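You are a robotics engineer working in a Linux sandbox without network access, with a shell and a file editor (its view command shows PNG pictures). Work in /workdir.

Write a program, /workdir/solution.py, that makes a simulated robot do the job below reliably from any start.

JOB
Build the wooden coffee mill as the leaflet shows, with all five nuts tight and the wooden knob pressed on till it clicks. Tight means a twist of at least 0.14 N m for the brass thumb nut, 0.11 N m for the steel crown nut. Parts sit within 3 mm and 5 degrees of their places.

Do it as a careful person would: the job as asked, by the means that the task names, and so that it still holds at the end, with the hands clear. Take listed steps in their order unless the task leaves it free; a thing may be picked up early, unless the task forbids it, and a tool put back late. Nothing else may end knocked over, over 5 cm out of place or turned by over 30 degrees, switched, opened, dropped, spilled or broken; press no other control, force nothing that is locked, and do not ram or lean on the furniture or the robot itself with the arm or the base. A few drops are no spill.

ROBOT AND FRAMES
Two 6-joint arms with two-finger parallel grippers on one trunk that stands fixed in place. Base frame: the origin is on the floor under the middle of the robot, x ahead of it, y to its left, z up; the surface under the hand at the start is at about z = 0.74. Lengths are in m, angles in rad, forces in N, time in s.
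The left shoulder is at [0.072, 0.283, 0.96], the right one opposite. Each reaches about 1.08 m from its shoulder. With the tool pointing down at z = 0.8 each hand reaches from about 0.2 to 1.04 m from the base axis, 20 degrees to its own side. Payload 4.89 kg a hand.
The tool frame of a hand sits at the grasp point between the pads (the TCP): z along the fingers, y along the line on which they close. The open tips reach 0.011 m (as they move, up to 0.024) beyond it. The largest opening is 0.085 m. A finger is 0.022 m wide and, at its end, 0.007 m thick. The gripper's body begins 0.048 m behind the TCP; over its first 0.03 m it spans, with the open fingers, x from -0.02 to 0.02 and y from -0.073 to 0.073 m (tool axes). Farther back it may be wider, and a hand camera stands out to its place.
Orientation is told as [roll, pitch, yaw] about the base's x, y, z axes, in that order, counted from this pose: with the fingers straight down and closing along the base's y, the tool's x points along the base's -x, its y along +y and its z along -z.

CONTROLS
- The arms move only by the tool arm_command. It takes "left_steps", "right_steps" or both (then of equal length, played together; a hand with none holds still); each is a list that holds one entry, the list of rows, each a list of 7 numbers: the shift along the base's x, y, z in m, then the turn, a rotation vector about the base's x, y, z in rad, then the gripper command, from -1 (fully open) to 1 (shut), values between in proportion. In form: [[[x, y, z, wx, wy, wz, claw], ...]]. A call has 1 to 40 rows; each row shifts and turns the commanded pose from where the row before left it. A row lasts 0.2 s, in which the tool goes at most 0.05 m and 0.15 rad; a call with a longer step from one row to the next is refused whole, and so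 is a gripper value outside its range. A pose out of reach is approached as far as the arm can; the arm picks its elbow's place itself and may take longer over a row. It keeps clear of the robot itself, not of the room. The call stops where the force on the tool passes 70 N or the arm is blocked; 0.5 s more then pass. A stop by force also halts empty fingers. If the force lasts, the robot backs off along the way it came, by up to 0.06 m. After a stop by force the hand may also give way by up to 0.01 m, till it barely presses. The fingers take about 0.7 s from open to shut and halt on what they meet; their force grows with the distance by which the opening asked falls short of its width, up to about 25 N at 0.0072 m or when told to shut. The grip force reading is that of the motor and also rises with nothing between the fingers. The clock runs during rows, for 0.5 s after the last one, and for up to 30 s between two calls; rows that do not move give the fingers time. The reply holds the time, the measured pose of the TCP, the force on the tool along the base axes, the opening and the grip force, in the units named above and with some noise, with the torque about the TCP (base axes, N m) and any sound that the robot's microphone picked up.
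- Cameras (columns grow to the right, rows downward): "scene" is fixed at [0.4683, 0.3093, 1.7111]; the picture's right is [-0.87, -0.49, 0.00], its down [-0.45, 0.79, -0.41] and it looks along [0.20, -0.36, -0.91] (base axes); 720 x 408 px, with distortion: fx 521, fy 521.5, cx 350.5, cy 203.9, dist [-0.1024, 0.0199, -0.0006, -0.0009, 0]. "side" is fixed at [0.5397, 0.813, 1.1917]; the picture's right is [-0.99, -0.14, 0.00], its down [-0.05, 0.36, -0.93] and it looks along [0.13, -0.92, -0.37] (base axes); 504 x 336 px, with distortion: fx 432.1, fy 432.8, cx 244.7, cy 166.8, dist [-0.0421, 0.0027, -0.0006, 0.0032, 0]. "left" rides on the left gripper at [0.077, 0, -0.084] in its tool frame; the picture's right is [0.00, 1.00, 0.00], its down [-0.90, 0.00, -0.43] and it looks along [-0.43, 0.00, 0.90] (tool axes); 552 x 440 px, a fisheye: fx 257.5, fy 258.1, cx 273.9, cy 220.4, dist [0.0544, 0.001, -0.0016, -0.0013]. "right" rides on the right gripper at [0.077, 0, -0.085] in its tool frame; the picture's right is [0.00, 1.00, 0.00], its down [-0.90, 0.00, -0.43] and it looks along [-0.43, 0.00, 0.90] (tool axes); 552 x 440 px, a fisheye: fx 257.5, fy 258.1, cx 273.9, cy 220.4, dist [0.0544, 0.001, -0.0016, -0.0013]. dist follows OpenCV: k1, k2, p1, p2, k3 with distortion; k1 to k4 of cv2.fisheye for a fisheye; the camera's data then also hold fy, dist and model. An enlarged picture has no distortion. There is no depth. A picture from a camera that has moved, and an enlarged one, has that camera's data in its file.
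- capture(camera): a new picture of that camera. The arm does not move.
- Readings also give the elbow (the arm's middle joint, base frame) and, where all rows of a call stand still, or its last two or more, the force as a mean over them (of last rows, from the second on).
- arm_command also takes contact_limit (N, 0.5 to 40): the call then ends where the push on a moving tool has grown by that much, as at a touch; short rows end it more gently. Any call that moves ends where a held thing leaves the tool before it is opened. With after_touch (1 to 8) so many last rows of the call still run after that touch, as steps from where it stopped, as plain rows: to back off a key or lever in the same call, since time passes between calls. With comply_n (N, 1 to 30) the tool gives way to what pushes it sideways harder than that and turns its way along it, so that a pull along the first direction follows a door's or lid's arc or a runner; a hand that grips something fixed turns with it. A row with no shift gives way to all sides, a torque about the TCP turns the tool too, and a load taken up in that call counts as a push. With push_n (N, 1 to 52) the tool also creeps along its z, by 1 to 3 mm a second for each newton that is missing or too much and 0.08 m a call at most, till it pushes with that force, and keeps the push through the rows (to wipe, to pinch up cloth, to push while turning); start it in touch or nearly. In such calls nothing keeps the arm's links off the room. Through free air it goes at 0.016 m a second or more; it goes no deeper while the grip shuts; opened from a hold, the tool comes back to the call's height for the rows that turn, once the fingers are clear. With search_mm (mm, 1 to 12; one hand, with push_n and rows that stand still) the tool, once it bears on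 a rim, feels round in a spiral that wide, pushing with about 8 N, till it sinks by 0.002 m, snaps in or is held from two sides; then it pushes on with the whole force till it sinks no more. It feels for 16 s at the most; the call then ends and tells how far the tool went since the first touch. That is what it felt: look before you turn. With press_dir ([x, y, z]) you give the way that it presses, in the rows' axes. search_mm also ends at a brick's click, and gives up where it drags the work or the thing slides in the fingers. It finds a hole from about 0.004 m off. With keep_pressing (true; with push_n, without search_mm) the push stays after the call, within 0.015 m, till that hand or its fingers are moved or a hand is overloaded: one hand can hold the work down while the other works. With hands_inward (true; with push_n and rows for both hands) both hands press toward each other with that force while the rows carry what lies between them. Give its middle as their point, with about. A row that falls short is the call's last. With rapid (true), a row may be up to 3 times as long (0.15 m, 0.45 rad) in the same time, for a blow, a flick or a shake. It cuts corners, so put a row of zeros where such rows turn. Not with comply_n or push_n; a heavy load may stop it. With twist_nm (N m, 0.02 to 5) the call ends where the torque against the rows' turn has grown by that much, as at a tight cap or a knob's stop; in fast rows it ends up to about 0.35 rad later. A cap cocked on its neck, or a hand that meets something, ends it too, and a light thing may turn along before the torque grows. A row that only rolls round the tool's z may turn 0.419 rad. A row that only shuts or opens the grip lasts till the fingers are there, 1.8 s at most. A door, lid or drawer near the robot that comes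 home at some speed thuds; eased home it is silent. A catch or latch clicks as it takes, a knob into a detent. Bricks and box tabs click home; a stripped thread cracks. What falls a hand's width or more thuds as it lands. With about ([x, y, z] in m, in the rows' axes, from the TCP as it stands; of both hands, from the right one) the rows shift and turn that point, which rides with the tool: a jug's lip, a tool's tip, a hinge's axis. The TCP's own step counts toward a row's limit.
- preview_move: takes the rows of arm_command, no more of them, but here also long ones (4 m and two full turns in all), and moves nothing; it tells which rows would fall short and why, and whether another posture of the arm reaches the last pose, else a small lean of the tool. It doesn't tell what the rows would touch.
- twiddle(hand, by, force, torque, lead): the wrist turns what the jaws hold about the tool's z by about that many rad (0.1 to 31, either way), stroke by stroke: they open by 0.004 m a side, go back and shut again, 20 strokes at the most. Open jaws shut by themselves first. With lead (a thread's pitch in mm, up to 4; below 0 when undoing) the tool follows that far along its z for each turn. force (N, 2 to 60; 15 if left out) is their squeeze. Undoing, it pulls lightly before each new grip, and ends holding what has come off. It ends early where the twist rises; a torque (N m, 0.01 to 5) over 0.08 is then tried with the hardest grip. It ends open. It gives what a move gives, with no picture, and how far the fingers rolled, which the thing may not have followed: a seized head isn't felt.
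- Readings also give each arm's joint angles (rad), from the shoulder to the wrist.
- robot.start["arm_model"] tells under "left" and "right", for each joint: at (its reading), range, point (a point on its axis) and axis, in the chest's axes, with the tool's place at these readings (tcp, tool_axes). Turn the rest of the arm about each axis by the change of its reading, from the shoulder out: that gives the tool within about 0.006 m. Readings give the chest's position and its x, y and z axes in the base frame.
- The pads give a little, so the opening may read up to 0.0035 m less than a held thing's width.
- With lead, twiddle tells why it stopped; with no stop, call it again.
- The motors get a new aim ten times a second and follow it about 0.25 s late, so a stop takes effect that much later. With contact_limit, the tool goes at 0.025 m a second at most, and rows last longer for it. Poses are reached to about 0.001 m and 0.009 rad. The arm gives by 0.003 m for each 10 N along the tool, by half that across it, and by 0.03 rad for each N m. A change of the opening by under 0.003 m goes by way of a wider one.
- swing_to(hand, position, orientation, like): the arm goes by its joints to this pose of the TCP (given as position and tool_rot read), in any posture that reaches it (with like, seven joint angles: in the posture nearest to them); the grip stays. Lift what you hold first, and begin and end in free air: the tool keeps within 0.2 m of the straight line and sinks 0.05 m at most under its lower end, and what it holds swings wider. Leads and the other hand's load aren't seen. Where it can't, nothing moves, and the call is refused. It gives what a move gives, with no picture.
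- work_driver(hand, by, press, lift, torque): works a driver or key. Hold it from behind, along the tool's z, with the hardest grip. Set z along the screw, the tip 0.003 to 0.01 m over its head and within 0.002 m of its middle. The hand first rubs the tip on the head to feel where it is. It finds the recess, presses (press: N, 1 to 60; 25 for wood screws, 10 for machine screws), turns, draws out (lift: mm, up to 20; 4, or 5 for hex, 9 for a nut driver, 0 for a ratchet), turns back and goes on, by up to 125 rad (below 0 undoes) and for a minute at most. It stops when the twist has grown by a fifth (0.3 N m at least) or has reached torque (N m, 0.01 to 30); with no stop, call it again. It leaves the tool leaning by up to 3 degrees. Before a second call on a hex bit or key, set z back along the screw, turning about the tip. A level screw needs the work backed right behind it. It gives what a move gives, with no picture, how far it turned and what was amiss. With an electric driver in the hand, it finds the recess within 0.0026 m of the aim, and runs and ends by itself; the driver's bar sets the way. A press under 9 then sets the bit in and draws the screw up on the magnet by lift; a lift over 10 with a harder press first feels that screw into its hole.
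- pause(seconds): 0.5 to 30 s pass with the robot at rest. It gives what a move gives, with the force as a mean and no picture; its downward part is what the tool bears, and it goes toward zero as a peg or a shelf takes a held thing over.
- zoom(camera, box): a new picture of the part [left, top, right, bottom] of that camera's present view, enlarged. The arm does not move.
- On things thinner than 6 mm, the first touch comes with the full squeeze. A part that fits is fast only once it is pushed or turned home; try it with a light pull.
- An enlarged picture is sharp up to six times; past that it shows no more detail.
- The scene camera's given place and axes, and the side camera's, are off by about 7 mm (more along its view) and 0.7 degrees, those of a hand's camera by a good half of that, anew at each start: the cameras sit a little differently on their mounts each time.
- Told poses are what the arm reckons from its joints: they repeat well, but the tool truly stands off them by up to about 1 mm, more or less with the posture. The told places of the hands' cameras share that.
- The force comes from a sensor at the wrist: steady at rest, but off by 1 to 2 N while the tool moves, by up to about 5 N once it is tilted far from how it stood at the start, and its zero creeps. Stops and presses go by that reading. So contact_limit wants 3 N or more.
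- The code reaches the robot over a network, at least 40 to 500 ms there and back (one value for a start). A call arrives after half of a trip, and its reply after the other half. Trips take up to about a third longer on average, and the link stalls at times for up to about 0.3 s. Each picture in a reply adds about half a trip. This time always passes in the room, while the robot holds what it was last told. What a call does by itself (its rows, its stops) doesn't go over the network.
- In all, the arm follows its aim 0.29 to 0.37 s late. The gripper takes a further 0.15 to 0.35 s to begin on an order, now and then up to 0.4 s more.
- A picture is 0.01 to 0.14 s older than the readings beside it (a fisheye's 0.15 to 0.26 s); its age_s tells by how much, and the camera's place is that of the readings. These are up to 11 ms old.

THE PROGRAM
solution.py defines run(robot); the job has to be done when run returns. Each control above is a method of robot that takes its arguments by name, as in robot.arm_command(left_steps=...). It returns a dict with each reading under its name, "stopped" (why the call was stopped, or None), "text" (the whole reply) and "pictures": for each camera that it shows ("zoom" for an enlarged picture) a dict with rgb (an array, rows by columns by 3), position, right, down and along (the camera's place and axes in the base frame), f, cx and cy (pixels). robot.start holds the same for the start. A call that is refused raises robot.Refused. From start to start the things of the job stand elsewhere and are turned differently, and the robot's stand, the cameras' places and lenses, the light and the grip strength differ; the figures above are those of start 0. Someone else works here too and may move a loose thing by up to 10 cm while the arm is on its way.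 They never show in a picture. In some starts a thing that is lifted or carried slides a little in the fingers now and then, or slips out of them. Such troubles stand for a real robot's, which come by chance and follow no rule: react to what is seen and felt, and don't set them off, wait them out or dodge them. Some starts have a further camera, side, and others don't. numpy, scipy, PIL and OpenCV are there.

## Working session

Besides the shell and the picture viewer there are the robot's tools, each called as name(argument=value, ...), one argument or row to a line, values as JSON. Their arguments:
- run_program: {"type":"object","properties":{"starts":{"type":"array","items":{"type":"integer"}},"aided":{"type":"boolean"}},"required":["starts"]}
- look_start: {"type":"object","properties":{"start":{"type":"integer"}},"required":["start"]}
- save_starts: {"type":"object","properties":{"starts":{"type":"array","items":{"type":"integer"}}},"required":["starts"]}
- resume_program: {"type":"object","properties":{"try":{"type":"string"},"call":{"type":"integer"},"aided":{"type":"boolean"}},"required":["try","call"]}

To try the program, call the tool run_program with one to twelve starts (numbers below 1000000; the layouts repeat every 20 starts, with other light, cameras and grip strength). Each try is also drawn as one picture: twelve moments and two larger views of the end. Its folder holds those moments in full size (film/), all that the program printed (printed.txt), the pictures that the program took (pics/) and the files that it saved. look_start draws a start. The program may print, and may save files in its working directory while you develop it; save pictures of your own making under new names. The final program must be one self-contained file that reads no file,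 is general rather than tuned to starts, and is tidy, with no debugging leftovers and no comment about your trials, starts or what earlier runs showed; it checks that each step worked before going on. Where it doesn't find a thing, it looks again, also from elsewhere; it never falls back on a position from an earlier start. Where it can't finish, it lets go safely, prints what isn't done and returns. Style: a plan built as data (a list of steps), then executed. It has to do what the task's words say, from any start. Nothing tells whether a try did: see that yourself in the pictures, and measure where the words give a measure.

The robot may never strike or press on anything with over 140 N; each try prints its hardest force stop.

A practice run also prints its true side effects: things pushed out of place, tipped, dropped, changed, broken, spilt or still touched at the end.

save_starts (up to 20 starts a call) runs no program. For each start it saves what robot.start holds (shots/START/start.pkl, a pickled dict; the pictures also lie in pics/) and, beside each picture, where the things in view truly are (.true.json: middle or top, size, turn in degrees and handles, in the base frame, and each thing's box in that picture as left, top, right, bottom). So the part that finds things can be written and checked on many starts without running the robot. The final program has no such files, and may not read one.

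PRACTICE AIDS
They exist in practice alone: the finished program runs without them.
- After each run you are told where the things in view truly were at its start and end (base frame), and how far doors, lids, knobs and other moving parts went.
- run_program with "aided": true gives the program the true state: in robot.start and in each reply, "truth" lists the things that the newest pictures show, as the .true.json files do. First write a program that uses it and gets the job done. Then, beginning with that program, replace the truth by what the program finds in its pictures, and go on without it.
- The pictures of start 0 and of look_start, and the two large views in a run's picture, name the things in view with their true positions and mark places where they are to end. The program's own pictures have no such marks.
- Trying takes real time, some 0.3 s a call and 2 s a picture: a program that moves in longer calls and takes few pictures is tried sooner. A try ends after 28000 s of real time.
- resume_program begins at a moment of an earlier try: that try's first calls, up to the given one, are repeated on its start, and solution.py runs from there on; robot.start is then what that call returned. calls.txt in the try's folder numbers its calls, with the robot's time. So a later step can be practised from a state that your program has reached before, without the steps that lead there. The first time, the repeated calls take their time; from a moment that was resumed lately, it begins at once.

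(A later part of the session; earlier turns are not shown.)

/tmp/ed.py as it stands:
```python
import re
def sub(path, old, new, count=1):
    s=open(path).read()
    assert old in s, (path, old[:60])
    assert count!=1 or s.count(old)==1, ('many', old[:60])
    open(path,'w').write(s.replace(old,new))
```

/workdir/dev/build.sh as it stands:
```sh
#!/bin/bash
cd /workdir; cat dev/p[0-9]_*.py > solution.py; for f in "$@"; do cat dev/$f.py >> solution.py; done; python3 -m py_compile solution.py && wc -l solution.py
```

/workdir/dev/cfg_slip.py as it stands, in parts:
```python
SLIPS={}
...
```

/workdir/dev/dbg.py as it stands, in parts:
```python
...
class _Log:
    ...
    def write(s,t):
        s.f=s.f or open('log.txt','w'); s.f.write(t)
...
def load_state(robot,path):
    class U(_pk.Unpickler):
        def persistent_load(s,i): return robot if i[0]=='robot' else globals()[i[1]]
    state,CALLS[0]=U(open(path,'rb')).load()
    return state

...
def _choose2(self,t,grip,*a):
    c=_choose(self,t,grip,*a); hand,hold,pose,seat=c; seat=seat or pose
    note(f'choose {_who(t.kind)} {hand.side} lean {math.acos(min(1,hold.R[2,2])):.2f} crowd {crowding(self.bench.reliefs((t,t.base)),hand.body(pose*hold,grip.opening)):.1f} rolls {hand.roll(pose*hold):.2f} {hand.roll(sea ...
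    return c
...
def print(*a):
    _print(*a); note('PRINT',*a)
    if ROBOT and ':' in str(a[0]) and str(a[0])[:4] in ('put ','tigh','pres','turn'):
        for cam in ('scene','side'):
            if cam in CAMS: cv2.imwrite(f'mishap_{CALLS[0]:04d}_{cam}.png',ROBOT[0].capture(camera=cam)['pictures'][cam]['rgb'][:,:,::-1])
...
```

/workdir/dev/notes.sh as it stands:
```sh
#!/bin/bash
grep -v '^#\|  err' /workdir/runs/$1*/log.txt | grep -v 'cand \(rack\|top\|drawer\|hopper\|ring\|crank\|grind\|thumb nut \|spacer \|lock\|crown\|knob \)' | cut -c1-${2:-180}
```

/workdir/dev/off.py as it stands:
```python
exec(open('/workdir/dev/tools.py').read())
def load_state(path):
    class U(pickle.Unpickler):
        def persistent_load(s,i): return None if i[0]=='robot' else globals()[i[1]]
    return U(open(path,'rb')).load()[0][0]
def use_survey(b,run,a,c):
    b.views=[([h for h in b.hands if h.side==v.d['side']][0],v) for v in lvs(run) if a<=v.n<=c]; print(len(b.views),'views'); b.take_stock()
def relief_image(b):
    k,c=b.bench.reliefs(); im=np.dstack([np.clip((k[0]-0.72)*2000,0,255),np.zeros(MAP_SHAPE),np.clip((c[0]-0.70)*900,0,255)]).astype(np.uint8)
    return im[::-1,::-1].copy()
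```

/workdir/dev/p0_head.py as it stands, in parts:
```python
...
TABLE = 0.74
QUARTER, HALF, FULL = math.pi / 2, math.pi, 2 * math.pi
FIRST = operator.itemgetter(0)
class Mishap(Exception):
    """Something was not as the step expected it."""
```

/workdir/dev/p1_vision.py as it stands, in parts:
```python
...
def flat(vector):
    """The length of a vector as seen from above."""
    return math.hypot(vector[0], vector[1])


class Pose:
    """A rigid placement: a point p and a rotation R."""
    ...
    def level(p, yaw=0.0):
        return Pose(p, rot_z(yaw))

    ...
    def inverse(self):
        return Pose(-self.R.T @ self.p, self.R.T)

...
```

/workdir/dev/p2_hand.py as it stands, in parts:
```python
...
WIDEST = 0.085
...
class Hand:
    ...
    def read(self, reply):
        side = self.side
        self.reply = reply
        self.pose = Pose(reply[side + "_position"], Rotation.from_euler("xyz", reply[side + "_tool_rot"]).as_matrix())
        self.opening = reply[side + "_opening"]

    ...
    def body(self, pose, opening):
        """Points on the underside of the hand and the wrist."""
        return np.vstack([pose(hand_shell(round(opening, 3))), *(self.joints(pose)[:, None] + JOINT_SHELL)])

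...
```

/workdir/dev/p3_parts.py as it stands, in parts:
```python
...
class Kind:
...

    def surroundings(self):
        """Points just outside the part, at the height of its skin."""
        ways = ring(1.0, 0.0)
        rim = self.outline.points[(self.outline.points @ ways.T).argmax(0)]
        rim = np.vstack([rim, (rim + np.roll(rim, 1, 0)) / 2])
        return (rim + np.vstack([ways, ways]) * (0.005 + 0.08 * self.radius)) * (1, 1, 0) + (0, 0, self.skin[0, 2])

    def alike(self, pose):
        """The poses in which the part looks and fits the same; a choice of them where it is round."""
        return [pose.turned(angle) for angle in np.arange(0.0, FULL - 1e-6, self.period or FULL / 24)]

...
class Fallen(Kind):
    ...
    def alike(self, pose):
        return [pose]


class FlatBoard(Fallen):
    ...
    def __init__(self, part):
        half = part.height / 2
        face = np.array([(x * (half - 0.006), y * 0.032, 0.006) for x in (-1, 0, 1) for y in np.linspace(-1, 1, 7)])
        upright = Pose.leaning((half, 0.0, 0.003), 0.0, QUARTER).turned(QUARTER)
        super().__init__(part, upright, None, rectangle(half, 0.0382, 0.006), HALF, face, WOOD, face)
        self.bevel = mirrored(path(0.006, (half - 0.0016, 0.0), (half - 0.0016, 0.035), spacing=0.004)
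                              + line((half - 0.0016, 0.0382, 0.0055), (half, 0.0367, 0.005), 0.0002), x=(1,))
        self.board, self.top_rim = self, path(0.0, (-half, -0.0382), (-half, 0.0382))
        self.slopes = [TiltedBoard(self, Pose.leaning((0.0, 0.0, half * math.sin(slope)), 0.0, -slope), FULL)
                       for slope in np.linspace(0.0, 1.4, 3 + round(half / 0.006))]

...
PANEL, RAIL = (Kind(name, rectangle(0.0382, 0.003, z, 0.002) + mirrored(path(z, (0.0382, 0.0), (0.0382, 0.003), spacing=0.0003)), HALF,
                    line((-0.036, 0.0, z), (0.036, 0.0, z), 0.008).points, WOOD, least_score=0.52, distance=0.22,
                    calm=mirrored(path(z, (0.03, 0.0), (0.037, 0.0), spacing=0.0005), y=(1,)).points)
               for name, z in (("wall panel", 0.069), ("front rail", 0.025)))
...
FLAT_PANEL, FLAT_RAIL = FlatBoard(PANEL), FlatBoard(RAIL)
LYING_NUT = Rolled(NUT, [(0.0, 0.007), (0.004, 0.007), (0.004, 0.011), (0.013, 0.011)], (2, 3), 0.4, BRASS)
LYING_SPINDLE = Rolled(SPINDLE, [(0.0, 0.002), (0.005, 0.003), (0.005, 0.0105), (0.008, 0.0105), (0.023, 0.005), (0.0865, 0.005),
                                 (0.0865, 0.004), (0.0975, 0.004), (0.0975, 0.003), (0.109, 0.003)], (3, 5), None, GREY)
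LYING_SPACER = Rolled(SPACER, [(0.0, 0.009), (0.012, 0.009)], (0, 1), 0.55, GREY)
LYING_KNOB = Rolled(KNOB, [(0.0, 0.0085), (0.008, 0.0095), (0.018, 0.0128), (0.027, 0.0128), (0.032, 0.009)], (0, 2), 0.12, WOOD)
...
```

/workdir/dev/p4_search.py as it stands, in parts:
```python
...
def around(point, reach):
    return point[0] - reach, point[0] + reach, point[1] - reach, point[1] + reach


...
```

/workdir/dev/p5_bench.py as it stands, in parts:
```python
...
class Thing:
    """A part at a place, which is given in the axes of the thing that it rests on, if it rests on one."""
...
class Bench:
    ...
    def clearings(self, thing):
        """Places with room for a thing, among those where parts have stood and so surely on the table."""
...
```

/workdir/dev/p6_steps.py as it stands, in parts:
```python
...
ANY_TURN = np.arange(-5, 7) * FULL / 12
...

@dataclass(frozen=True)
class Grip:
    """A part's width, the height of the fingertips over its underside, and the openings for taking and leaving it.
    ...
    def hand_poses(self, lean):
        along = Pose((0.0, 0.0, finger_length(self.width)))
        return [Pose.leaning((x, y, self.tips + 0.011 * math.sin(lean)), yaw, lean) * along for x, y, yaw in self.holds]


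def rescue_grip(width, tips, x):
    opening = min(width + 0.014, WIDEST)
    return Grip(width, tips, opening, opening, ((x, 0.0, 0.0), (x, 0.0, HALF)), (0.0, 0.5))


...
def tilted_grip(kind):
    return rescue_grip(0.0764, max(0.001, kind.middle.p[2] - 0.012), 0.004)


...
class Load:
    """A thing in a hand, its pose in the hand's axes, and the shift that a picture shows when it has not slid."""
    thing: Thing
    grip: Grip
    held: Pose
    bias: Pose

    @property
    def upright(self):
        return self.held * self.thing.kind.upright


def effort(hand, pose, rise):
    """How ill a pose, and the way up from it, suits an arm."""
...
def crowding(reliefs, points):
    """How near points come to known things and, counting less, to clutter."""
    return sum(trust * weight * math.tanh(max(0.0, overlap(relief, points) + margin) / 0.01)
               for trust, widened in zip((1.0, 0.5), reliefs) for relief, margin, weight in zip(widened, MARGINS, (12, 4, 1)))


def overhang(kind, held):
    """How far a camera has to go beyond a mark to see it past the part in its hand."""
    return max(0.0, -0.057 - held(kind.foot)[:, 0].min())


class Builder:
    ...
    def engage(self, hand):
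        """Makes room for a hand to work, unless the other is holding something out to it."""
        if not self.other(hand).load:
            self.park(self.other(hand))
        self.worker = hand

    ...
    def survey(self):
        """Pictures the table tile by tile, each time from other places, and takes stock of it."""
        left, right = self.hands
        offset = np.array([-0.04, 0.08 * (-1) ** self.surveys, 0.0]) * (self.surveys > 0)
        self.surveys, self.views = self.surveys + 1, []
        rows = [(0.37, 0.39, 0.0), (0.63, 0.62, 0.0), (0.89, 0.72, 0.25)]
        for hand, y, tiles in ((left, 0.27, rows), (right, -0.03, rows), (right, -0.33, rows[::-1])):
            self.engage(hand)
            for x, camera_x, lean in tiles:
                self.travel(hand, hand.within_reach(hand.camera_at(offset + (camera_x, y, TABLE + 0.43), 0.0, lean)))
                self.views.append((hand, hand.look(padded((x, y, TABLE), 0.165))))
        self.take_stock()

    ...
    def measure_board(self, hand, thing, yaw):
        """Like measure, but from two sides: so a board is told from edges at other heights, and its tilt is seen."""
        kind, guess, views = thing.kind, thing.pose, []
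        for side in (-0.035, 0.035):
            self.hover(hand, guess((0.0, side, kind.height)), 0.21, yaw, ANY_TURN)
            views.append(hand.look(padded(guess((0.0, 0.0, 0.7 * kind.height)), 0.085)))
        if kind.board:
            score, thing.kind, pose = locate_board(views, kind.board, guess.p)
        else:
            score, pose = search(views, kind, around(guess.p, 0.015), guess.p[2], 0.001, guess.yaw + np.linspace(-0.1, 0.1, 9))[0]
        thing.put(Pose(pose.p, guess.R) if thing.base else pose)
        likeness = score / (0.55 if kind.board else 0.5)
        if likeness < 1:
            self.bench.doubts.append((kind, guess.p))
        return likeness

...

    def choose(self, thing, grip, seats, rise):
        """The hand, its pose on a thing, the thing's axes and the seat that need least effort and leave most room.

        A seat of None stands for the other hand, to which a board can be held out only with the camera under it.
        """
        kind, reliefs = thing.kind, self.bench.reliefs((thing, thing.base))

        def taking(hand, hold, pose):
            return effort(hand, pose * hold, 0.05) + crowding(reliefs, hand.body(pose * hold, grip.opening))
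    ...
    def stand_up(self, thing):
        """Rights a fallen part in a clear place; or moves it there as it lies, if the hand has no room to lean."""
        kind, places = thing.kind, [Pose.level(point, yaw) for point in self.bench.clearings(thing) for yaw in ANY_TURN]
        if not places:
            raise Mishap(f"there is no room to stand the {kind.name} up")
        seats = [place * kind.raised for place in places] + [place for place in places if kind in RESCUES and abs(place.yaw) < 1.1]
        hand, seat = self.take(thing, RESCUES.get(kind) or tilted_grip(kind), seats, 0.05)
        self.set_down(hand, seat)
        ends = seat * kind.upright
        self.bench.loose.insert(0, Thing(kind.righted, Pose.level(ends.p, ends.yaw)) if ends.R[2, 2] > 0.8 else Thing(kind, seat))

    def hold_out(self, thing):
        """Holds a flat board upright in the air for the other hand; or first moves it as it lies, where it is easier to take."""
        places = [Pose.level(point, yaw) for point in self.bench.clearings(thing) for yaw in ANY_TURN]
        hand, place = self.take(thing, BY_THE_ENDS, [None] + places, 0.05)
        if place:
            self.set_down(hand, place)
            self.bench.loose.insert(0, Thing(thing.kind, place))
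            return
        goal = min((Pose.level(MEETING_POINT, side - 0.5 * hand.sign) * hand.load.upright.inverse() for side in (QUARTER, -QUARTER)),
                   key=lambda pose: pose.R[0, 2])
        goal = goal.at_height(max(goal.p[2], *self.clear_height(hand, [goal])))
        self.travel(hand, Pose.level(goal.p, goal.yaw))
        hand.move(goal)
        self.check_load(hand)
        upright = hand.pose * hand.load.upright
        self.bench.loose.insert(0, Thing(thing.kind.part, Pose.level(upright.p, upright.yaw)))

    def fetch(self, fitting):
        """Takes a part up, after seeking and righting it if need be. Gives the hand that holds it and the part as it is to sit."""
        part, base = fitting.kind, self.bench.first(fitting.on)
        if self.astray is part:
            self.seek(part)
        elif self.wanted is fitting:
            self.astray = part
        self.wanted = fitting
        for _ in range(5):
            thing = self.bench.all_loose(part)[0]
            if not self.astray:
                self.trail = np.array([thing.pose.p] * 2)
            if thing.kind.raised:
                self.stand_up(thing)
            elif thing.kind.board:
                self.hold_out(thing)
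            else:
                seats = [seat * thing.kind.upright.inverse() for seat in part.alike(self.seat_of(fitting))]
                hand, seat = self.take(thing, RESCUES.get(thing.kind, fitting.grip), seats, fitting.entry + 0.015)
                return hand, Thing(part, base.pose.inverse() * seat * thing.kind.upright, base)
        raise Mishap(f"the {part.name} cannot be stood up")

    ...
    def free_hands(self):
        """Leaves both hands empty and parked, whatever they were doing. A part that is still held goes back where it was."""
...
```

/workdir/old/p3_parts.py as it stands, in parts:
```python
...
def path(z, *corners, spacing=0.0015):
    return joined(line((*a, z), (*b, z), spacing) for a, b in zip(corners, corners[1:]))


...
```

resume_program(
  try="033_start24",
  call=83,
)

```text
start 24: the program ran to its end; ended at 778 s after 256 calls; force stops 0; side effects: none; picture: runs/035_start24/film.png
truly, at the start (base frame, m): mill frame middle [0.627, -0.043, 0.794], turned 157.0 degrees; grounds drawer middle [0.561, 0.137, 0.761], turned -7.0 degrees; mill wall panel middle [0.735, 0.163, 0.781], turned -90.0 degrees; mill wall panel middle [0.771, 0.163, 0.781], turned -90.0 degrees; mill wall panel middle [0.807, 0.163, 0.781], turned -90.0 degrees; mill front rail middle [0.699, 0.163, 0.759], turned -90.0 degrees; mill top plate middle [0.791, -0.029, 0.745], turned -80.0 degrees; steel ring burr middle [0.936, -0.318, 0.752], turned 113.0 degrees; burr spindle middle [0.803, 0.095, 0.806], turned -90.0 degrees; copper bean hopper middle [0.802, -0.265, 0.76], turned -125.0 degrees; steel spacer middle [0.858, -0.175, 0.746], turned -29.0 degrees; notched grind wheel middle [0.587, -0.267, 0.744], turned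 -169.0 degrees; black lock ring middle [0.76, -0.14, 0.744], turned 38.0 degrees; mill crank arm middle [0.455, -0.098, 0.753], turned -43.0 degrees; brass thumb nut middle [0.63, -0.171, 0.746], turned 87.0 degrees; brass thumb nut middle [0.483, 0.055, 0.746], turned 63.0 degrees
truly, at the end (base frame, m): mill frame middle [0.627, -0.043, 0.794], turned 157.0 degrees; grounds drawer middle [0.632, -0.032, 0.775], turned 158.0 degrees; mill wall panel middle [0.586, -0.026, 0.789], turned -113.0 degrees; mill wall panel middle [0.61, -0.085, 0.789], turned 157.0 degrees; mill wall panel middle [0.624, 0.092, 0.743], turned 58.0 degrees; mill front rail middle [0.699, 0.162, 0.759], turned -90.0 degrees; mill top plate middle [0.791, -0.029, 0.745], turned -80.0 degrees; steel ring burr middle [0.936, -0.318, 0.752], turned 113.0 degrees; burr spindle middle [0.803, 0.093, 0.806], turned -90.0 degrees; copper bean hopper middle [0.802, -0.265, 0.76], turned -125.0 degrees; steel spacer middle [0.858, -0.175, 0.746], turned -29.0 degrees; notched grind wheel middle [0.587, -0.267, 0.744], turned -169.0 degrees; black lock ring middle [0.76, -0.14, 0.744], turned 38.0 degrees; mill crank arm middle [0.455, -0.098, 0.753], turned -43.0 degrees; brass thumb nut middle [0.63, -0.171, 0.746], turned 87.0 degrees; brass thumb nut middle [0.483, 0.055, 0.746], turned 63.0 degrees
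put the back wall in: STAGED drop
put the left wall in: STAGED drop
put the left wall in: the fingers came down on something
put the left wall in: the fingers came down on something
FAILED 8 put the left wall in
panel:l-0.1 panel:l-0.1
real 646 s, calls 339, sim 754.4 04:27:30
```

```bash
cd /workdir; dev/notes.sh 035_start24 200 | grep -v "^   locate wall panel v.*yaw -[89][0-9]\|cand wall" | cut -c1-190 | tail -n +14; grep -n "STOP" runs/035_start24/log.txt | cut -c1-230
```

```text
   PRINT put the back wall in: STAGED drop
   cand mill 0.39(0.627,-0.044,68) 0.17(0.596,-0.128,71) 0.15(0.696,-0.086,42)
   locate rack v147 score 0.66 at [0.7503 0.1635] yaw -89.3 moved [-5.2  2. ] 3.6
   locate rack v149 score 0.68 at [0.7516 0.1637] yaw -89.9 moved [1.3 0.2] -0.6
   board wall panel base True v153 likeness 0.92 from [0.77  0.164 0.746] -90 to [0.7846 0.1627 0.746 ] -90 Kind z 0.000 n [0. 0. 1.] 4s
   board wall panel* base False v157 likeness 1.61 from [0.737 0.141 0.756] -173 to [0.7249 0.1423 0.74  ] 3 TiltedBoard z 0.026 n [ 0.28 -0.03  0.96] 11s
   choose wall panel* left lean 0.00 crowd 11.4 rolls 0.27 0.27 seat [0.633 0.135 0.715] [-0.28  0.03  0.96]
   locate wall panel* v159 score 0.54 at [0.7249 0.1424] yaw 3.4 moved [0.  0.1] 0.0
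   choose wall panel* left lean 0.00 crowd 11.4 rolls 0.27 0.27 seat [0.633 0.135 0.715] [-0.28  0.03  0.96]
   preview every row is in reach
   preview every row is in reach
   track v167 0.73 [-0.3 -1.  -0.3]
   choose wall panel* right lean 0.00 crowd 0.0 rolls 2.53 2.53 seat [0.626 0.136 0.74 ] [0. 0. 1.]
   locate wall panel* v176 score 0.71 at [0.6262 0.1352] yaw -0.6 moved [ 0.2 -0.8] -0.6
   choose wall panel* right lean 0.00 crowd 0.0 rolls 2.53 2.53 seat [0.626 0.135 0.74 ] [0. 0. 1.]
   preview every row is in reach
   track v183 0.80 [-0.6 -0.6 -1.1]
   choose wall panel left lean 0.00 crowd 0.0 rolls -0.66 0.17 seat [ 0.61  -0.085  0.754] [0. 0. 1.]
   locate wall panel v188 score 0.63 at [ 0.6792 -0.0005] yaw -61.4 moved [0.4 0.1] 0.1
   choose wall panel left lean 0.00 crowd 0.0 rolls -0.65 0.17 seat [ 0.61  -0.085  0.754] [0. 0. 1.]
   track v194 0.73 [0.  0.9 0.1]
   locate posts v201 score 0.50 at [ 0.6264 -0.0433] yaw -22.7 moved [-1.   0.4] -0.4
   track v202 0.75 [-0.   0.9  0. ]
   LOWER wall panel True off [ 0.2  0.2 -0.1]
   ===== 8 put the left wall in real 296 04:21:40
   choose wall panel left lean 0.00 crowd 0.0 rolls -1.41 -1.47 seat [ 0.668 -0.061  0.754] [0. 0. 1.]
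   locate rack v212 score 0.76 at [0.7532 0.1611] yaw -90.0 moved [ 1.5 -2.6] -0.1
   choose wall panel left lean 0.00 crowd 0.0 rolls -1.41 -1.47 seat [ 0.668 -0.061  0.754] [0. 0. 1.]
   track v219 0.77 [0.  1.3 0.6]
   PRINT put the left wall in: STAGED drop
   cand mill 0.39(0.626,-0.044,68) 0.20(0.711,-0.080,68) 0.18(0.686,0.046,71)
   locate rack v248 score 0.80 at [0.7531 0.1615] yaw -90.1 moved [0.6 1.5] 0.3
   board wall panel base True v252 likeness 1.05 from [0.807 0.161 0.746] -90 to [0.7931 0.1615 0.746 ] -90 Kind z 0.000 n [0. 0. 1.] 8s
   board wall panel* base False v256 likeness 1.29 from [0.704 0.041 0.74 ] 74 to [0.7041 0.0427 0.74  ] 73 TiltedBoard z 0.006 n [-0.01  0.14  0.99] 16s
   board wall panel base False v260 likeness 0.67 from [0.7   0.066 0.74 ] 168 to [0.703  0.0785 0.74  ] 163 Kind z 0.000 n [0. 0. 1.] 8s
   board wall panel* base False v265 likeness 0.84 from [ 0.808 -0.043  0.756] 98 to [ 0.8156 -0.0427  0.74  ] 9 TiltedBoard z 0.011 n [0.19 0.06 0.98] 15s
   board wall panel* base False v270 likeness 1.10 from [0.751 0.172 0.756] 178 to [0.736  0.1716 0.74  ] 180 TiltedBoard z 0.010 n [0.31 0.01 0.95] 14s
   choose wall panel* left lean 0.50 crowd 1.6 rolls -1.70 -0.28 seat [0.624 0.091 0.734] [-0.36  0.35  0.87]
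   locate wall panel* v272 score 0.53 at [0.7042 0.0427] yaw 72.6 moved [0.1 0. ] 0.0
   choose wall panel* left lean 0.50 crowd 1.6 rolls -1.70 -0.28 seat [0.624 0.091 0.734] [-0.36  0.35  0.87]
   preview every row is in reach
   preview every row is in reach
   track v282 0.74 [ 0.2 -0.4  0.1]
   choose wall panel* left lean 0.00 crowd 17.0 rolls -0.20 -0.20 seat [0.624 0.092 0.74 ] [0. 0. 1.]
   locate wall panel* v291 score 0.78 at [0.6239 0.0918] yaw 148.4 moved [-0.1 -0.2] -1.6
   choose wall panel* left lean 0.00 crowd 17.0 rolls -0.23 -0.23 seat [0.624 0.092 0.74 ] [0. 0. 1.]
   preview every row is in reach
   PRINT put the left wall in: the fingers came down on something
   cand mill 0.39(0.627,-0.044,68) 0.19(0.592,-0.130,68) 0.18(0.699,-0.086,43)
   locate rack v320 score 0.79 at [0.7523 0.1612] yaw -90.1 moved [-1.7  1.2] 1.5
   board wall panel base True v324 likeness 1.05 from [0.806 0.161 0.746] -90 to [0.7923 0.1611 0.746 ] -90 Kind z 0.000 n [0. 0. 1.] 5s
   board wall panel* base False v328 likeness 1.61 from [0.625 0.093 0.74 ] 148 to [0.6241 0.0922 0.74  ] -32 FlatBoard z 0.000 n [0. 0. 1.] 12s
   choose wall panel* right lean 0.00 crowd 17.0 rolls 2.03 2.03 seat [0.624 0.092 0.74 ] [0. 0. 1.]
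   locate wall panel* v331 score 0.75 at [0.624 0.092] yaw -31.8 moved [-0.1 -0.2] -0.1
   choose wall panel* right lean 0.00 crowd 17.0 rolls -1.12 -1.12 seat [0.624 0.092 0.74 ] [0. 0. 1.]
   preview every row is in reach
   PRINT put the left wall in: the fingers came down on something
   PRINT FAILED 8 put the left wall in
   PRINT panel:l-0.1 panel:l-0.1
   PRINT real 646 s, calls 339, sim 754.4 04:27:30
50:#107 s6 t=234.4 (11.1s) arm_command left {'contact_limit': 4} p=[0.5849, -0.0264, 0.8291] r=[-0.002, -0.007, -1.965] F=[-0.2, -0.2, 0.5] T=[0.03, -0.04, 0.02] w=0.006 g=30.9 STOP stopped in row 38 (left hand): touch 
188:#171 s7 t=363.4 (2.6s) arm_command left {'contact_limit': 4} p=[0.6285, 0.1358, 0.758] r=[-0.023, -0.283, 0.0] F=[-0.1, -0.3, -0.6] T=[0.06, -0.05, 0.04] w=0.0768 g=30.9 STOP stopped in row 11 (left hand): touch 
260:#208 s7 t=451.2 (7.4s) arm_command left {'contact_limit': 4} p=[0.6093, -0.0851, 0.8291] r=[0.005, -0.003, -0.398] F=[-0.5, -0.2, 1.2] T=[0.06, -0.07, 0.01] w=0.006 g=30.3 STOP stopped in row 38 (left hand): touch 
419:#287 s8 t=646.0 (2.5s) arm_command left {'contact_limit': 4} p=[0.6162, 0.0992, 0.7639] r=[-0.166, -0.499, -0.442] F=[-1.3, -0.1, 0.1] T=[0.01, -0.19, 0.03] w=0.0768 g=31.2 STOP stopped in row 12 (left hand): touch 
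436:#295 s8 t=662.5 (1.0s) arm_command left {'contact_limit': 4} p=[0.623, 0.0916, 0.7862] r=[-0.002, 0.002, -0.553] F=[0.5, -0.4, -0.3] T=[0.09, 0.05, 0.0] w=0.0852 g=0.0 STOP stopped in row 4 (left hand): touch 
530:#338 s8 t=777.9 (1.3s) arm_command right {'contact_limit': 4} p=[0.6239, 0.0918, 0.7835] r=[-0.007, 0.001, -0.556] F=[0.2, -0.5, 1.0] T=[0.09, 0.0, -0.02] w=0.0852 g=0.0 STOP stopped in row 5 (right hand): touch 
```

```bash
cd /workdir; cat > /tmp/e4.py <<'EOF'
import sys; sys.path.insert(0,'/tmp')
from ed import sub
P='/workdir/dev/p6_steps.py'
s=open(P).read()
a=s.index('def rescue_grip'); b=s.index('@dataclass(frozen=True)\nclass Fitting')
s=s[:a]+'''def rescue_grip(width, tips, x=0.0, yaw=0.0, leans=(0.0, 0.5)):
    opening = min(width + 0.014, WIDEST)
    return Grip(width, tips, opening, opening, ((x, 0.0, yaw), (x, 0.0, yaw + HALF)), leans)


BY_THE_ENDS = rescue_grip(0.0764, 0.001, yaw=HALF, leans=(0.0, 0.2, 0.5))
RESCUES = {FLAT_PANEL: [BY_THE_ENDS, rescue_grip(PANEL.height, 0.001, yaw=QUARTER)],
           FLAT_RAIL: [BY_THE_ENDS, rescue_grip(RAIL.height, 0.001, yaw=QUARTER)],
           LYING_NUT: [rescue_grip(0.022, 0.002, -0.002)], LYING_SPINDLE: [rescue_grip(0.01, 0.001, -0.009)],
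           LYING_SPACER: [rescue_grip(0.018, 0.0015)], LYING_KNOB: [rescue_grip(0.0255, 0.003, -0.006)]}


def rescues(kind):
    """The grips for a fallen part."""
    return RESCUES.get(kind) or [rescue_grip(0.0764, max(0.001, kind.middle.p[2] - 0.012), 0.004)]


'''+s[b:]
a=s.index('    def choose('); b=s.index('            self.engage(hand)\n            if hand not in measured_by')
s=s[:a]+'''    def choose(self, thing, grips, seats, rise):
        """The hand, its grip and pose on a thing, the thing's axes and the seat that need least effort and leave most room.

        A seat of None stands for the other hand, to which a board is held out by its ends with the camera under it.
        """
        kind, reliefs = thing.kind, self.bench.reliefs((thing, thing.base))

        def taking(hand, grip, pose):
            return effort(hand, pose, 0.05) + crowding(reliefs, hand.body(pose, grip.opening))

        @functools.lru_cache(maxsize=None)
        def taking_again(hand, seat):
            if kind.board and (seat * kind.middle).R[2, 2] > 0.99:
                return 7 + taking(hand, BY_THE_ENDS, seat * kind.middle * BY_THE_ENDS.hand_poses(0.0)[0])
            return 14 + taking(hand, grips[0], seat * grips[0].hand_poses(0.5)[0]) if seat.R[2, 2] > 0.99 else 0.0

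        def leaving(hand, grip, hold, seat):
            if seat is None:
                return 0.0 if hold.R[0, 0] < -0.95 else math.inf
            cost = effort(hand, seat * hold, rise)
            if kind.part is kind or cost == math.inf:
                return cost
            cost += crowding(reliefs, hand.body(seat * hold, grip.opening))
            return cost + 2 * flat(seat.p - thing.pose.p) + taking_again(hand, seat)

        options = []
        for hand, grip in itertools.product([hand for hand in self.hands if not hand.load], grips):
            for lean, hold in ((lean, hold) for lean in grip.leans for hold in grip.hand_poses(lean)):
                cost, pose = min(((taking(hand, grip, pose * hold), pose) for pose in kind.alike(thing.pose)), key=FIRST)
                cost += 2 * (lean > 0) + 8 * lean + 40 * overhang(kind, hold.inverse()) + 0.4 * (hand is not self.worker)
                options.append((cost, hand, grip, hold, pose))
        least, choice = math.inf, None
        for cost, hand, grip, hold, pose in sorted(options, key=FIRST):
            for seat in seats:
                total = cost + leaving(hand, grip, hold, seat) if cost < least else math.inf
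                if total < least:
                    least, choice = total, (hand, grip, hold, pose, seat)
        if not choice:
            raise Mishap(f"the {kind.name} is out of reach")
        return choice

    def take(self, thing, grips, seats, rise):
        """Takes a thing up for one of the seats. Gives the hand that holds it, and that seat."""
        measured_by, fallen = [], thing.kind.part is not thing.kind
        for _ in range(12):
            hand, grip, hold, pose, seat = self.choose(thing, grips, seats, rise)
'''+s[b:]
open(P,'w').write(s)
sub(P,"self.take(thing, RESCUES.get(kind) or tilted_grip(kind), seats, 0.05)","self.take(thing, rescues(kind), seats, 0.05)")
sub(P,"self.take(thing, BY_THE_ENDS, [None] + places, 0.05)","self.take(thing, rescues(thing.kind), [None] + places, 0.05)")
sub(P,"RESCUES.get(thing.kind, fitting.grip)","RESCUES.get(thing.kind, [fitting.grip])")
sub(P,"around(guess.p, 0.015), guess.p[2], 0.001,","around(guess.p, 0.012), guess.p[2], 0.001,")
sub(P,"for _ in range(5):\n            thing = self.bench.all_loose","for _ in range(6):\n            thing = self.bench.all_loose")
Q='/workdir/dev/p3_parts.py'
sub(Q,"self.board, self.top_rim = self, path(","self.board, self.middle, self.top_rim = self, Pose(), path(")
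D='/workdir/dev/dbg.py'
sub(D,"hand,hold,pose,seat=c; seat=seat or pose","hand,grip,hold,pose,seat=c; seat=seat or pose")
sub(D,"lean {math.acos","w {grip.width} lean {math.acos")
sub('/workdir/dev/mock.py',"hand,hold,pose,seat=c","hand,grip,hold,pose,seat=c")
EOF
python3 /tmp/e4.py; cat > /tmp/t6.py <<'EOF'
exec(open('/workdir/dev/off.py').read())
import time
b=load_state(sorted(glob.glob('/workdir/runs/035_start24/state_*_s8.pkl'))[0]); b.astray=PANEL
use_survey(b,'035_start24',298,317)
for kind in (FLAT_PANEL,FLAT_RAIL):
  for x,y,yaw in ((0.624,0.092,148),(0.624,0.092,-32),(0.704,0.043,73),(0.72,0.05,0),(0.55,-0.2,180),(0.52,0.02,30),(0.88,0.05,0)):
    t=Thing(kind,Pose.level((x,y,TABLE),math.radians(yaw))); b.bench.loose.insert(0,t); t0=time.time()
    places=[Pose.level(p,a) for p in b.bench.clearings(t) for a in ANY_TURN]
    hand,grip,hold,pose,seat=b.choose(t,rescues(kind),[None]+places,0.05); rel=b.bench.reliefs((t,))
    print(x,y,yaw,len(places),hand.side,grip.width,'lean',round(math.acos(min(1,hold.R[2,2])),2),'crowd',round(crowding(rel,hand.body(pose*hold,grip.opening)),1),seat and (seat.p,round(seat.yaw,2),round(crowding(rel,hand.body(seat*hold,grip.opening)),1)),f'{time.time()-t0:.1f}s')
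    b.bench.loose.pop(0)
EOF
python3 /tmp/t6.py
```

```text
9 views
0.624 0.092 148 204 left 0.069 lean 0.0 crowd 8.5 (array([0.532, 0.168, 0.74 ]), -2.62, 0.0) 0.4s
0.624 0.092 -32 204 left 0.069 lean 0.0 crowd 8.5 (array([0.532, 0.168, 0.74 ]), 2.62, 0.0) 0.4s
0.704 0.043 73 204 left 0.0764 lean 0.2 crowd 16.2 None 0.3s
0.72 0.05 0 204 left 0.069 lean 0.0 crowd 1.5 (array([0.532, 0.168, 0.74 ]), 1.57, 0.0) 0.3s
0.55 -0.2 180 204 right 0.0764 lean 0.0 crowd 0.9 None 0.2s
0.52 0.02 30 204 left 0.069 lean 0.0 crowd 1.0 (array([0.492, 0.148, 0.74 ]), 1.57, 0.0) 0.3s
0.88 0.05 0 204 left 0.0764 lean 0.0 crowd 8.5 None 0.3s
0.624 0.092 148 204 left 0.025 lean 0.0 crowd 8.5 (array([0.532, 0.168, 0.74 ]), -2.62, 0.0) 0.4s
0.624 0.092 -32 204 left 0.025 lean 0.0 crowd 8.5 (array([0.526, 0.12 , 0.74 ]), 2.09, 0.0) 0.4s
0.704 0.043 73 204 left 0.0764 lean 0.2 crowd 16.2 None 0.3s
0.72 0.05 0 204 left 0.025 lean 0.0 crowd 1.5 (array([0.572, 0.188, 0.74 ]), 1.57, 0.0) 0.3s
0.55 -0.2 180 204 right 0.0764 lean 0.0 crowd 0.9 None 0.2s
0.52 0.02 30 204 left 0.025 lean 0.0 crowd 1.0 (array([0.526, 0.12 , 0.74 ]), 2.09, 0.0) 0.4s
0.88 0.05 0 204 left 0.0764 lean 0.0 crowd 8.5 None 0.4s
```

```bash
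cd /workdir; cat > /tmp/e5.py <<'EOF'
import sys; sys.path.insert(0,'/tmp')
from ed import sub
P='/workdir/dev/p6_steps.py'
sub(P,'''        kind, reliefs = thing.kind, self.bench.reliefs((thing, thing.base))
''','''        kind, reliefs = thing.kind, self.bench.reliefs((thing, thing.base))
        caution = 2 if kind.fallen else 1
''')
sub(P,"return effort(hand, pose, 0.05) + crowding(reliefs, hand.body(pose, grip.opening))","return effort(hand, pose, 0.05) + caution * crowding(reliefs, hand.body(pose, grip.opening))")
sub(P,'''            if kind.part is kind or cost == math.inf:
                return cost
            cost += crowding(''','''            if not kind.fallen or cost == math.inf:
                return cost
            cost += caution * crowding(''')
sub(P,"measured_by, fallen = [], thing.kind.part is not thing.kind","measured_by, fallen = [], thing.kind.fallen")
Q='/workdir/dev/p3_parts.py'
sub(Q,'''    def surroundings(self):''','''    @property
    def fallen(self):
        return self.part is not self

    def surroundings(self):''')
EOF
python3 /tmp/e5.py; python3 /tmp/t6.py | head -8; cat > dev/cfg.py <<'EOF'
SLIPS.update(s9=0.05)
def before(b,first):
    for h in b.hands: h.aim=h.pose; h.claw=-1.0; h.load=None
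    b.astray=PANEL; b.trail=np.array([(0.807,0.161,0.74),(0.75,0.08,0.9)]); b.surveys=3; TAG[0]='s8'; CALLS[0]=339
    b.free_hands(); b.survey(); return first
CFG=dict(attempts=3,last=11,state=sorted(__import__('glob').glob('/workdir/runs/035_start24/state_*_s8.pkl'))[0],before=before)
EOF
dev/build.sh dbg cfg_slip cfg; tail -3 runs/035_start24/calls.txt
```

```text
9 views
0.624 0.092 148 204 left 0.069 lean 0.0 crowd 8.5 (array([0.532, 0.168, 0.74 ]), -2.62, 0.0) 0.4s
0.624 0.092 -32 204 left 0.069 lean 0.0 crowd 8.5 (array([0.532, 0.168, 0.74 ]), 1.57, 0.0) 0.4s
0.704 0.043 73 204 left 0.0764 lean 0.2 crowd 16.2 None 0.3s
0.72 0.05 0 204 left 0.069 lean 0.0 crowd 1.5 (array([0.532, 0.168, 0.74 ]), 1.57, 0.0) 0.3s
0.55 -0.2 180 204 right 0.0764 lean 0.0 crowd 0.9 None 0.3s
0.52 0.02 30 204 left 0.069 lean 0.0 crowd 1.0 (array([0.492, 0.148, 0.74 ]), 1.57, 0.0) 0.3s
0.88 0.05 0 204 left 0.0764 lean 0.0 crowd 5.5 (array([0.532, 0.168, 0.74 ]), -2.62, 0.0) 0.3s
1908 solution.py
337 776.3 s arm_command
338 777.9 s arm_command
339 777.9 s capture
```

```bash
cd /workdir; echo "CFG=dict(attempts=4)" > dev/cfg.py; dev/build.sh dbg cfg; timeout 300 python3 dev/mock.py 16 2>&1 | cut -c1-900
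```

```text
1890 solution.py
16 t=1342 calls=493 pics=145 rlllrlrrllrlrrrrrrr [('r', 0.0, 0.0, np.float64(1.4), np.float64(0.3), 'drawer'), ('l', 0.0, 8.9, np.float64(0.2), np.float64(0.1), 'wall panel'), ('l', 0.0, 8.9, np.float64(0.2), np.float64(0.2), 'wall panel'), ('r', 0.4, 0.0, np.float64(1.8), np.float64(0.2), 'front rail'), ('r', 0.3, 7.0, np.float64(0.1), np.float64(0.0), 'spacer')] ['the front rail in look off 0.03 h 0.24', 'the spindle in look off 0.00 h 0.22']
```

run_program(
  starts=[36],
)

```text
start 36: the program ran to its end; ended at 2205 s after 940 calls; force stops 0; side effects: none; picture: runs/036_start36/film.png
truly, at the start (base frame, m): mill frame middle [0.709, 0.055, 0.794], turned -90.0 degrees; grounds drawer middle [0.551, 0.175, 0.761], turned -180.0 degrees; mill wall panel middle [0.768, 0.268, 0.781], turned -100.0 degrees; mill wall panel middle [0.804, 0.262, 0.781], turned -100.0 degrees; mill wall panel middle [0.839, 0.256, 0.781], turned -100.0 degrees; mill front rail middle [0.733, 0.274, 0.759], turned -100.0 degrees; mill top plate middle [0.847, 0.063, 0.745], turned -87.0 degrees; steel ring burr middle [0.852, -0.062, 0.752], turned -72.0 degrees; burr spindle middle [0.824, 0.19, 0.806], turned -100.0 degrees; copper bean hopper middle [0.875, -0.166, 0.76], turned -90.0 degrees; steel spacer middle [0.98, -0.244, 0.746], turned 110.0 degrees; notched grind wheel middle [0.667, -0.054, 0.744], turned -121.0 degrees; black lock ring middle [0.796, -0.264, 0.744], turned -117.0 degrees; mill crank arm middle [0.625, -0.149, 0.753], turned -100.0 degrees; brass thumb nut middle [0.77, -0.066, 0.746], turned -61.0 degrees; brass thumb nut middle [0.693, -0.163, 0.746], turned 31.0 degrees
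truly, at the end (base frame, m): mill frame middle [0.71, 0.055, 0.794], turned -91.0 degrees; grounds drawer middle [0.697, 0.055, 0.775], turned -91.0 degrees; mill wall panel middle [0.71, 0.01, 0.789], turned 179.0 degrees; mill wall panel middle [0.754, 0.054, 0.789], turned 89.0 degrees; mill wall panel middle [0.71, 0.1, 0.789], turned 179.0 degrees; mill front rail middle [0.665, 0.055, 0.811], turned 89.0 degrees; mill top plate middle [0.71, 0.054, 0.829], turned -90.0 degrees; steel ring burr middle [0.711, 0.054, 0.83], turned -57.0 degrees; burr spindle middle [0.71, 0.054, 0.871], turned -88.0 degrees; copper bean hopper middle [0.711, 0.054, 0.854], turned -91.0 degrees; steel spacer middle [0.71, 0.054, 0.88], turned 155.0 degrees; notched grind wheel middle [0.71, 0.054, 0.89], turned -152.0 degrees; black lock ring middle [0.71, 0.054, 0.898], turned -30.0 degrees; mill crank arm middle [0.711, 0.022, 0.914], turned -88.0 degrees; brass thumb nut middle [0.755, 0.008, 0.84], turned 133.0 degrees; brass thumb nut middle [0.756, 0.1, 0.84], turned 24.0 degrees
put the top plate on: the fingers came down on something
put the top plate on: the left hand was stopped: stopped in row 8 (left hand): the held thing left the tool; the commanded pose is now the measured one
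SLIDE spindle 575 [-0.2  0.2 -9.8  0.   0.1  0. ]
put the spindle in: the spindle meets no seat
SLIDE spindle 625 [ -1.2   0.  -12.    0.    0.6   0. ]
put the spindle in: the spindle meets no seat
drawer:l-0.1 panel:l-0.1 panel:l0.2 panel:l0.1 rail:l0.0 plate:l23.4! plate:l-0.0 nut:l-0.2 (39.9) nut:l0.0 (38.2) nut:r-0.1 (37.9) nut:l-0.1 (38.1) burr:r0.0 spindle:l-0.1 hopper:r-0.1 spacer:r0.1 wheel:r-0.3 ring:r-0.1 crank:r9.1! crank:r-0.7 nut:r-0.0 (38.2) knob:r-0.8
real 3056 s, calls 940, sim 2106.7 05:22:21
```

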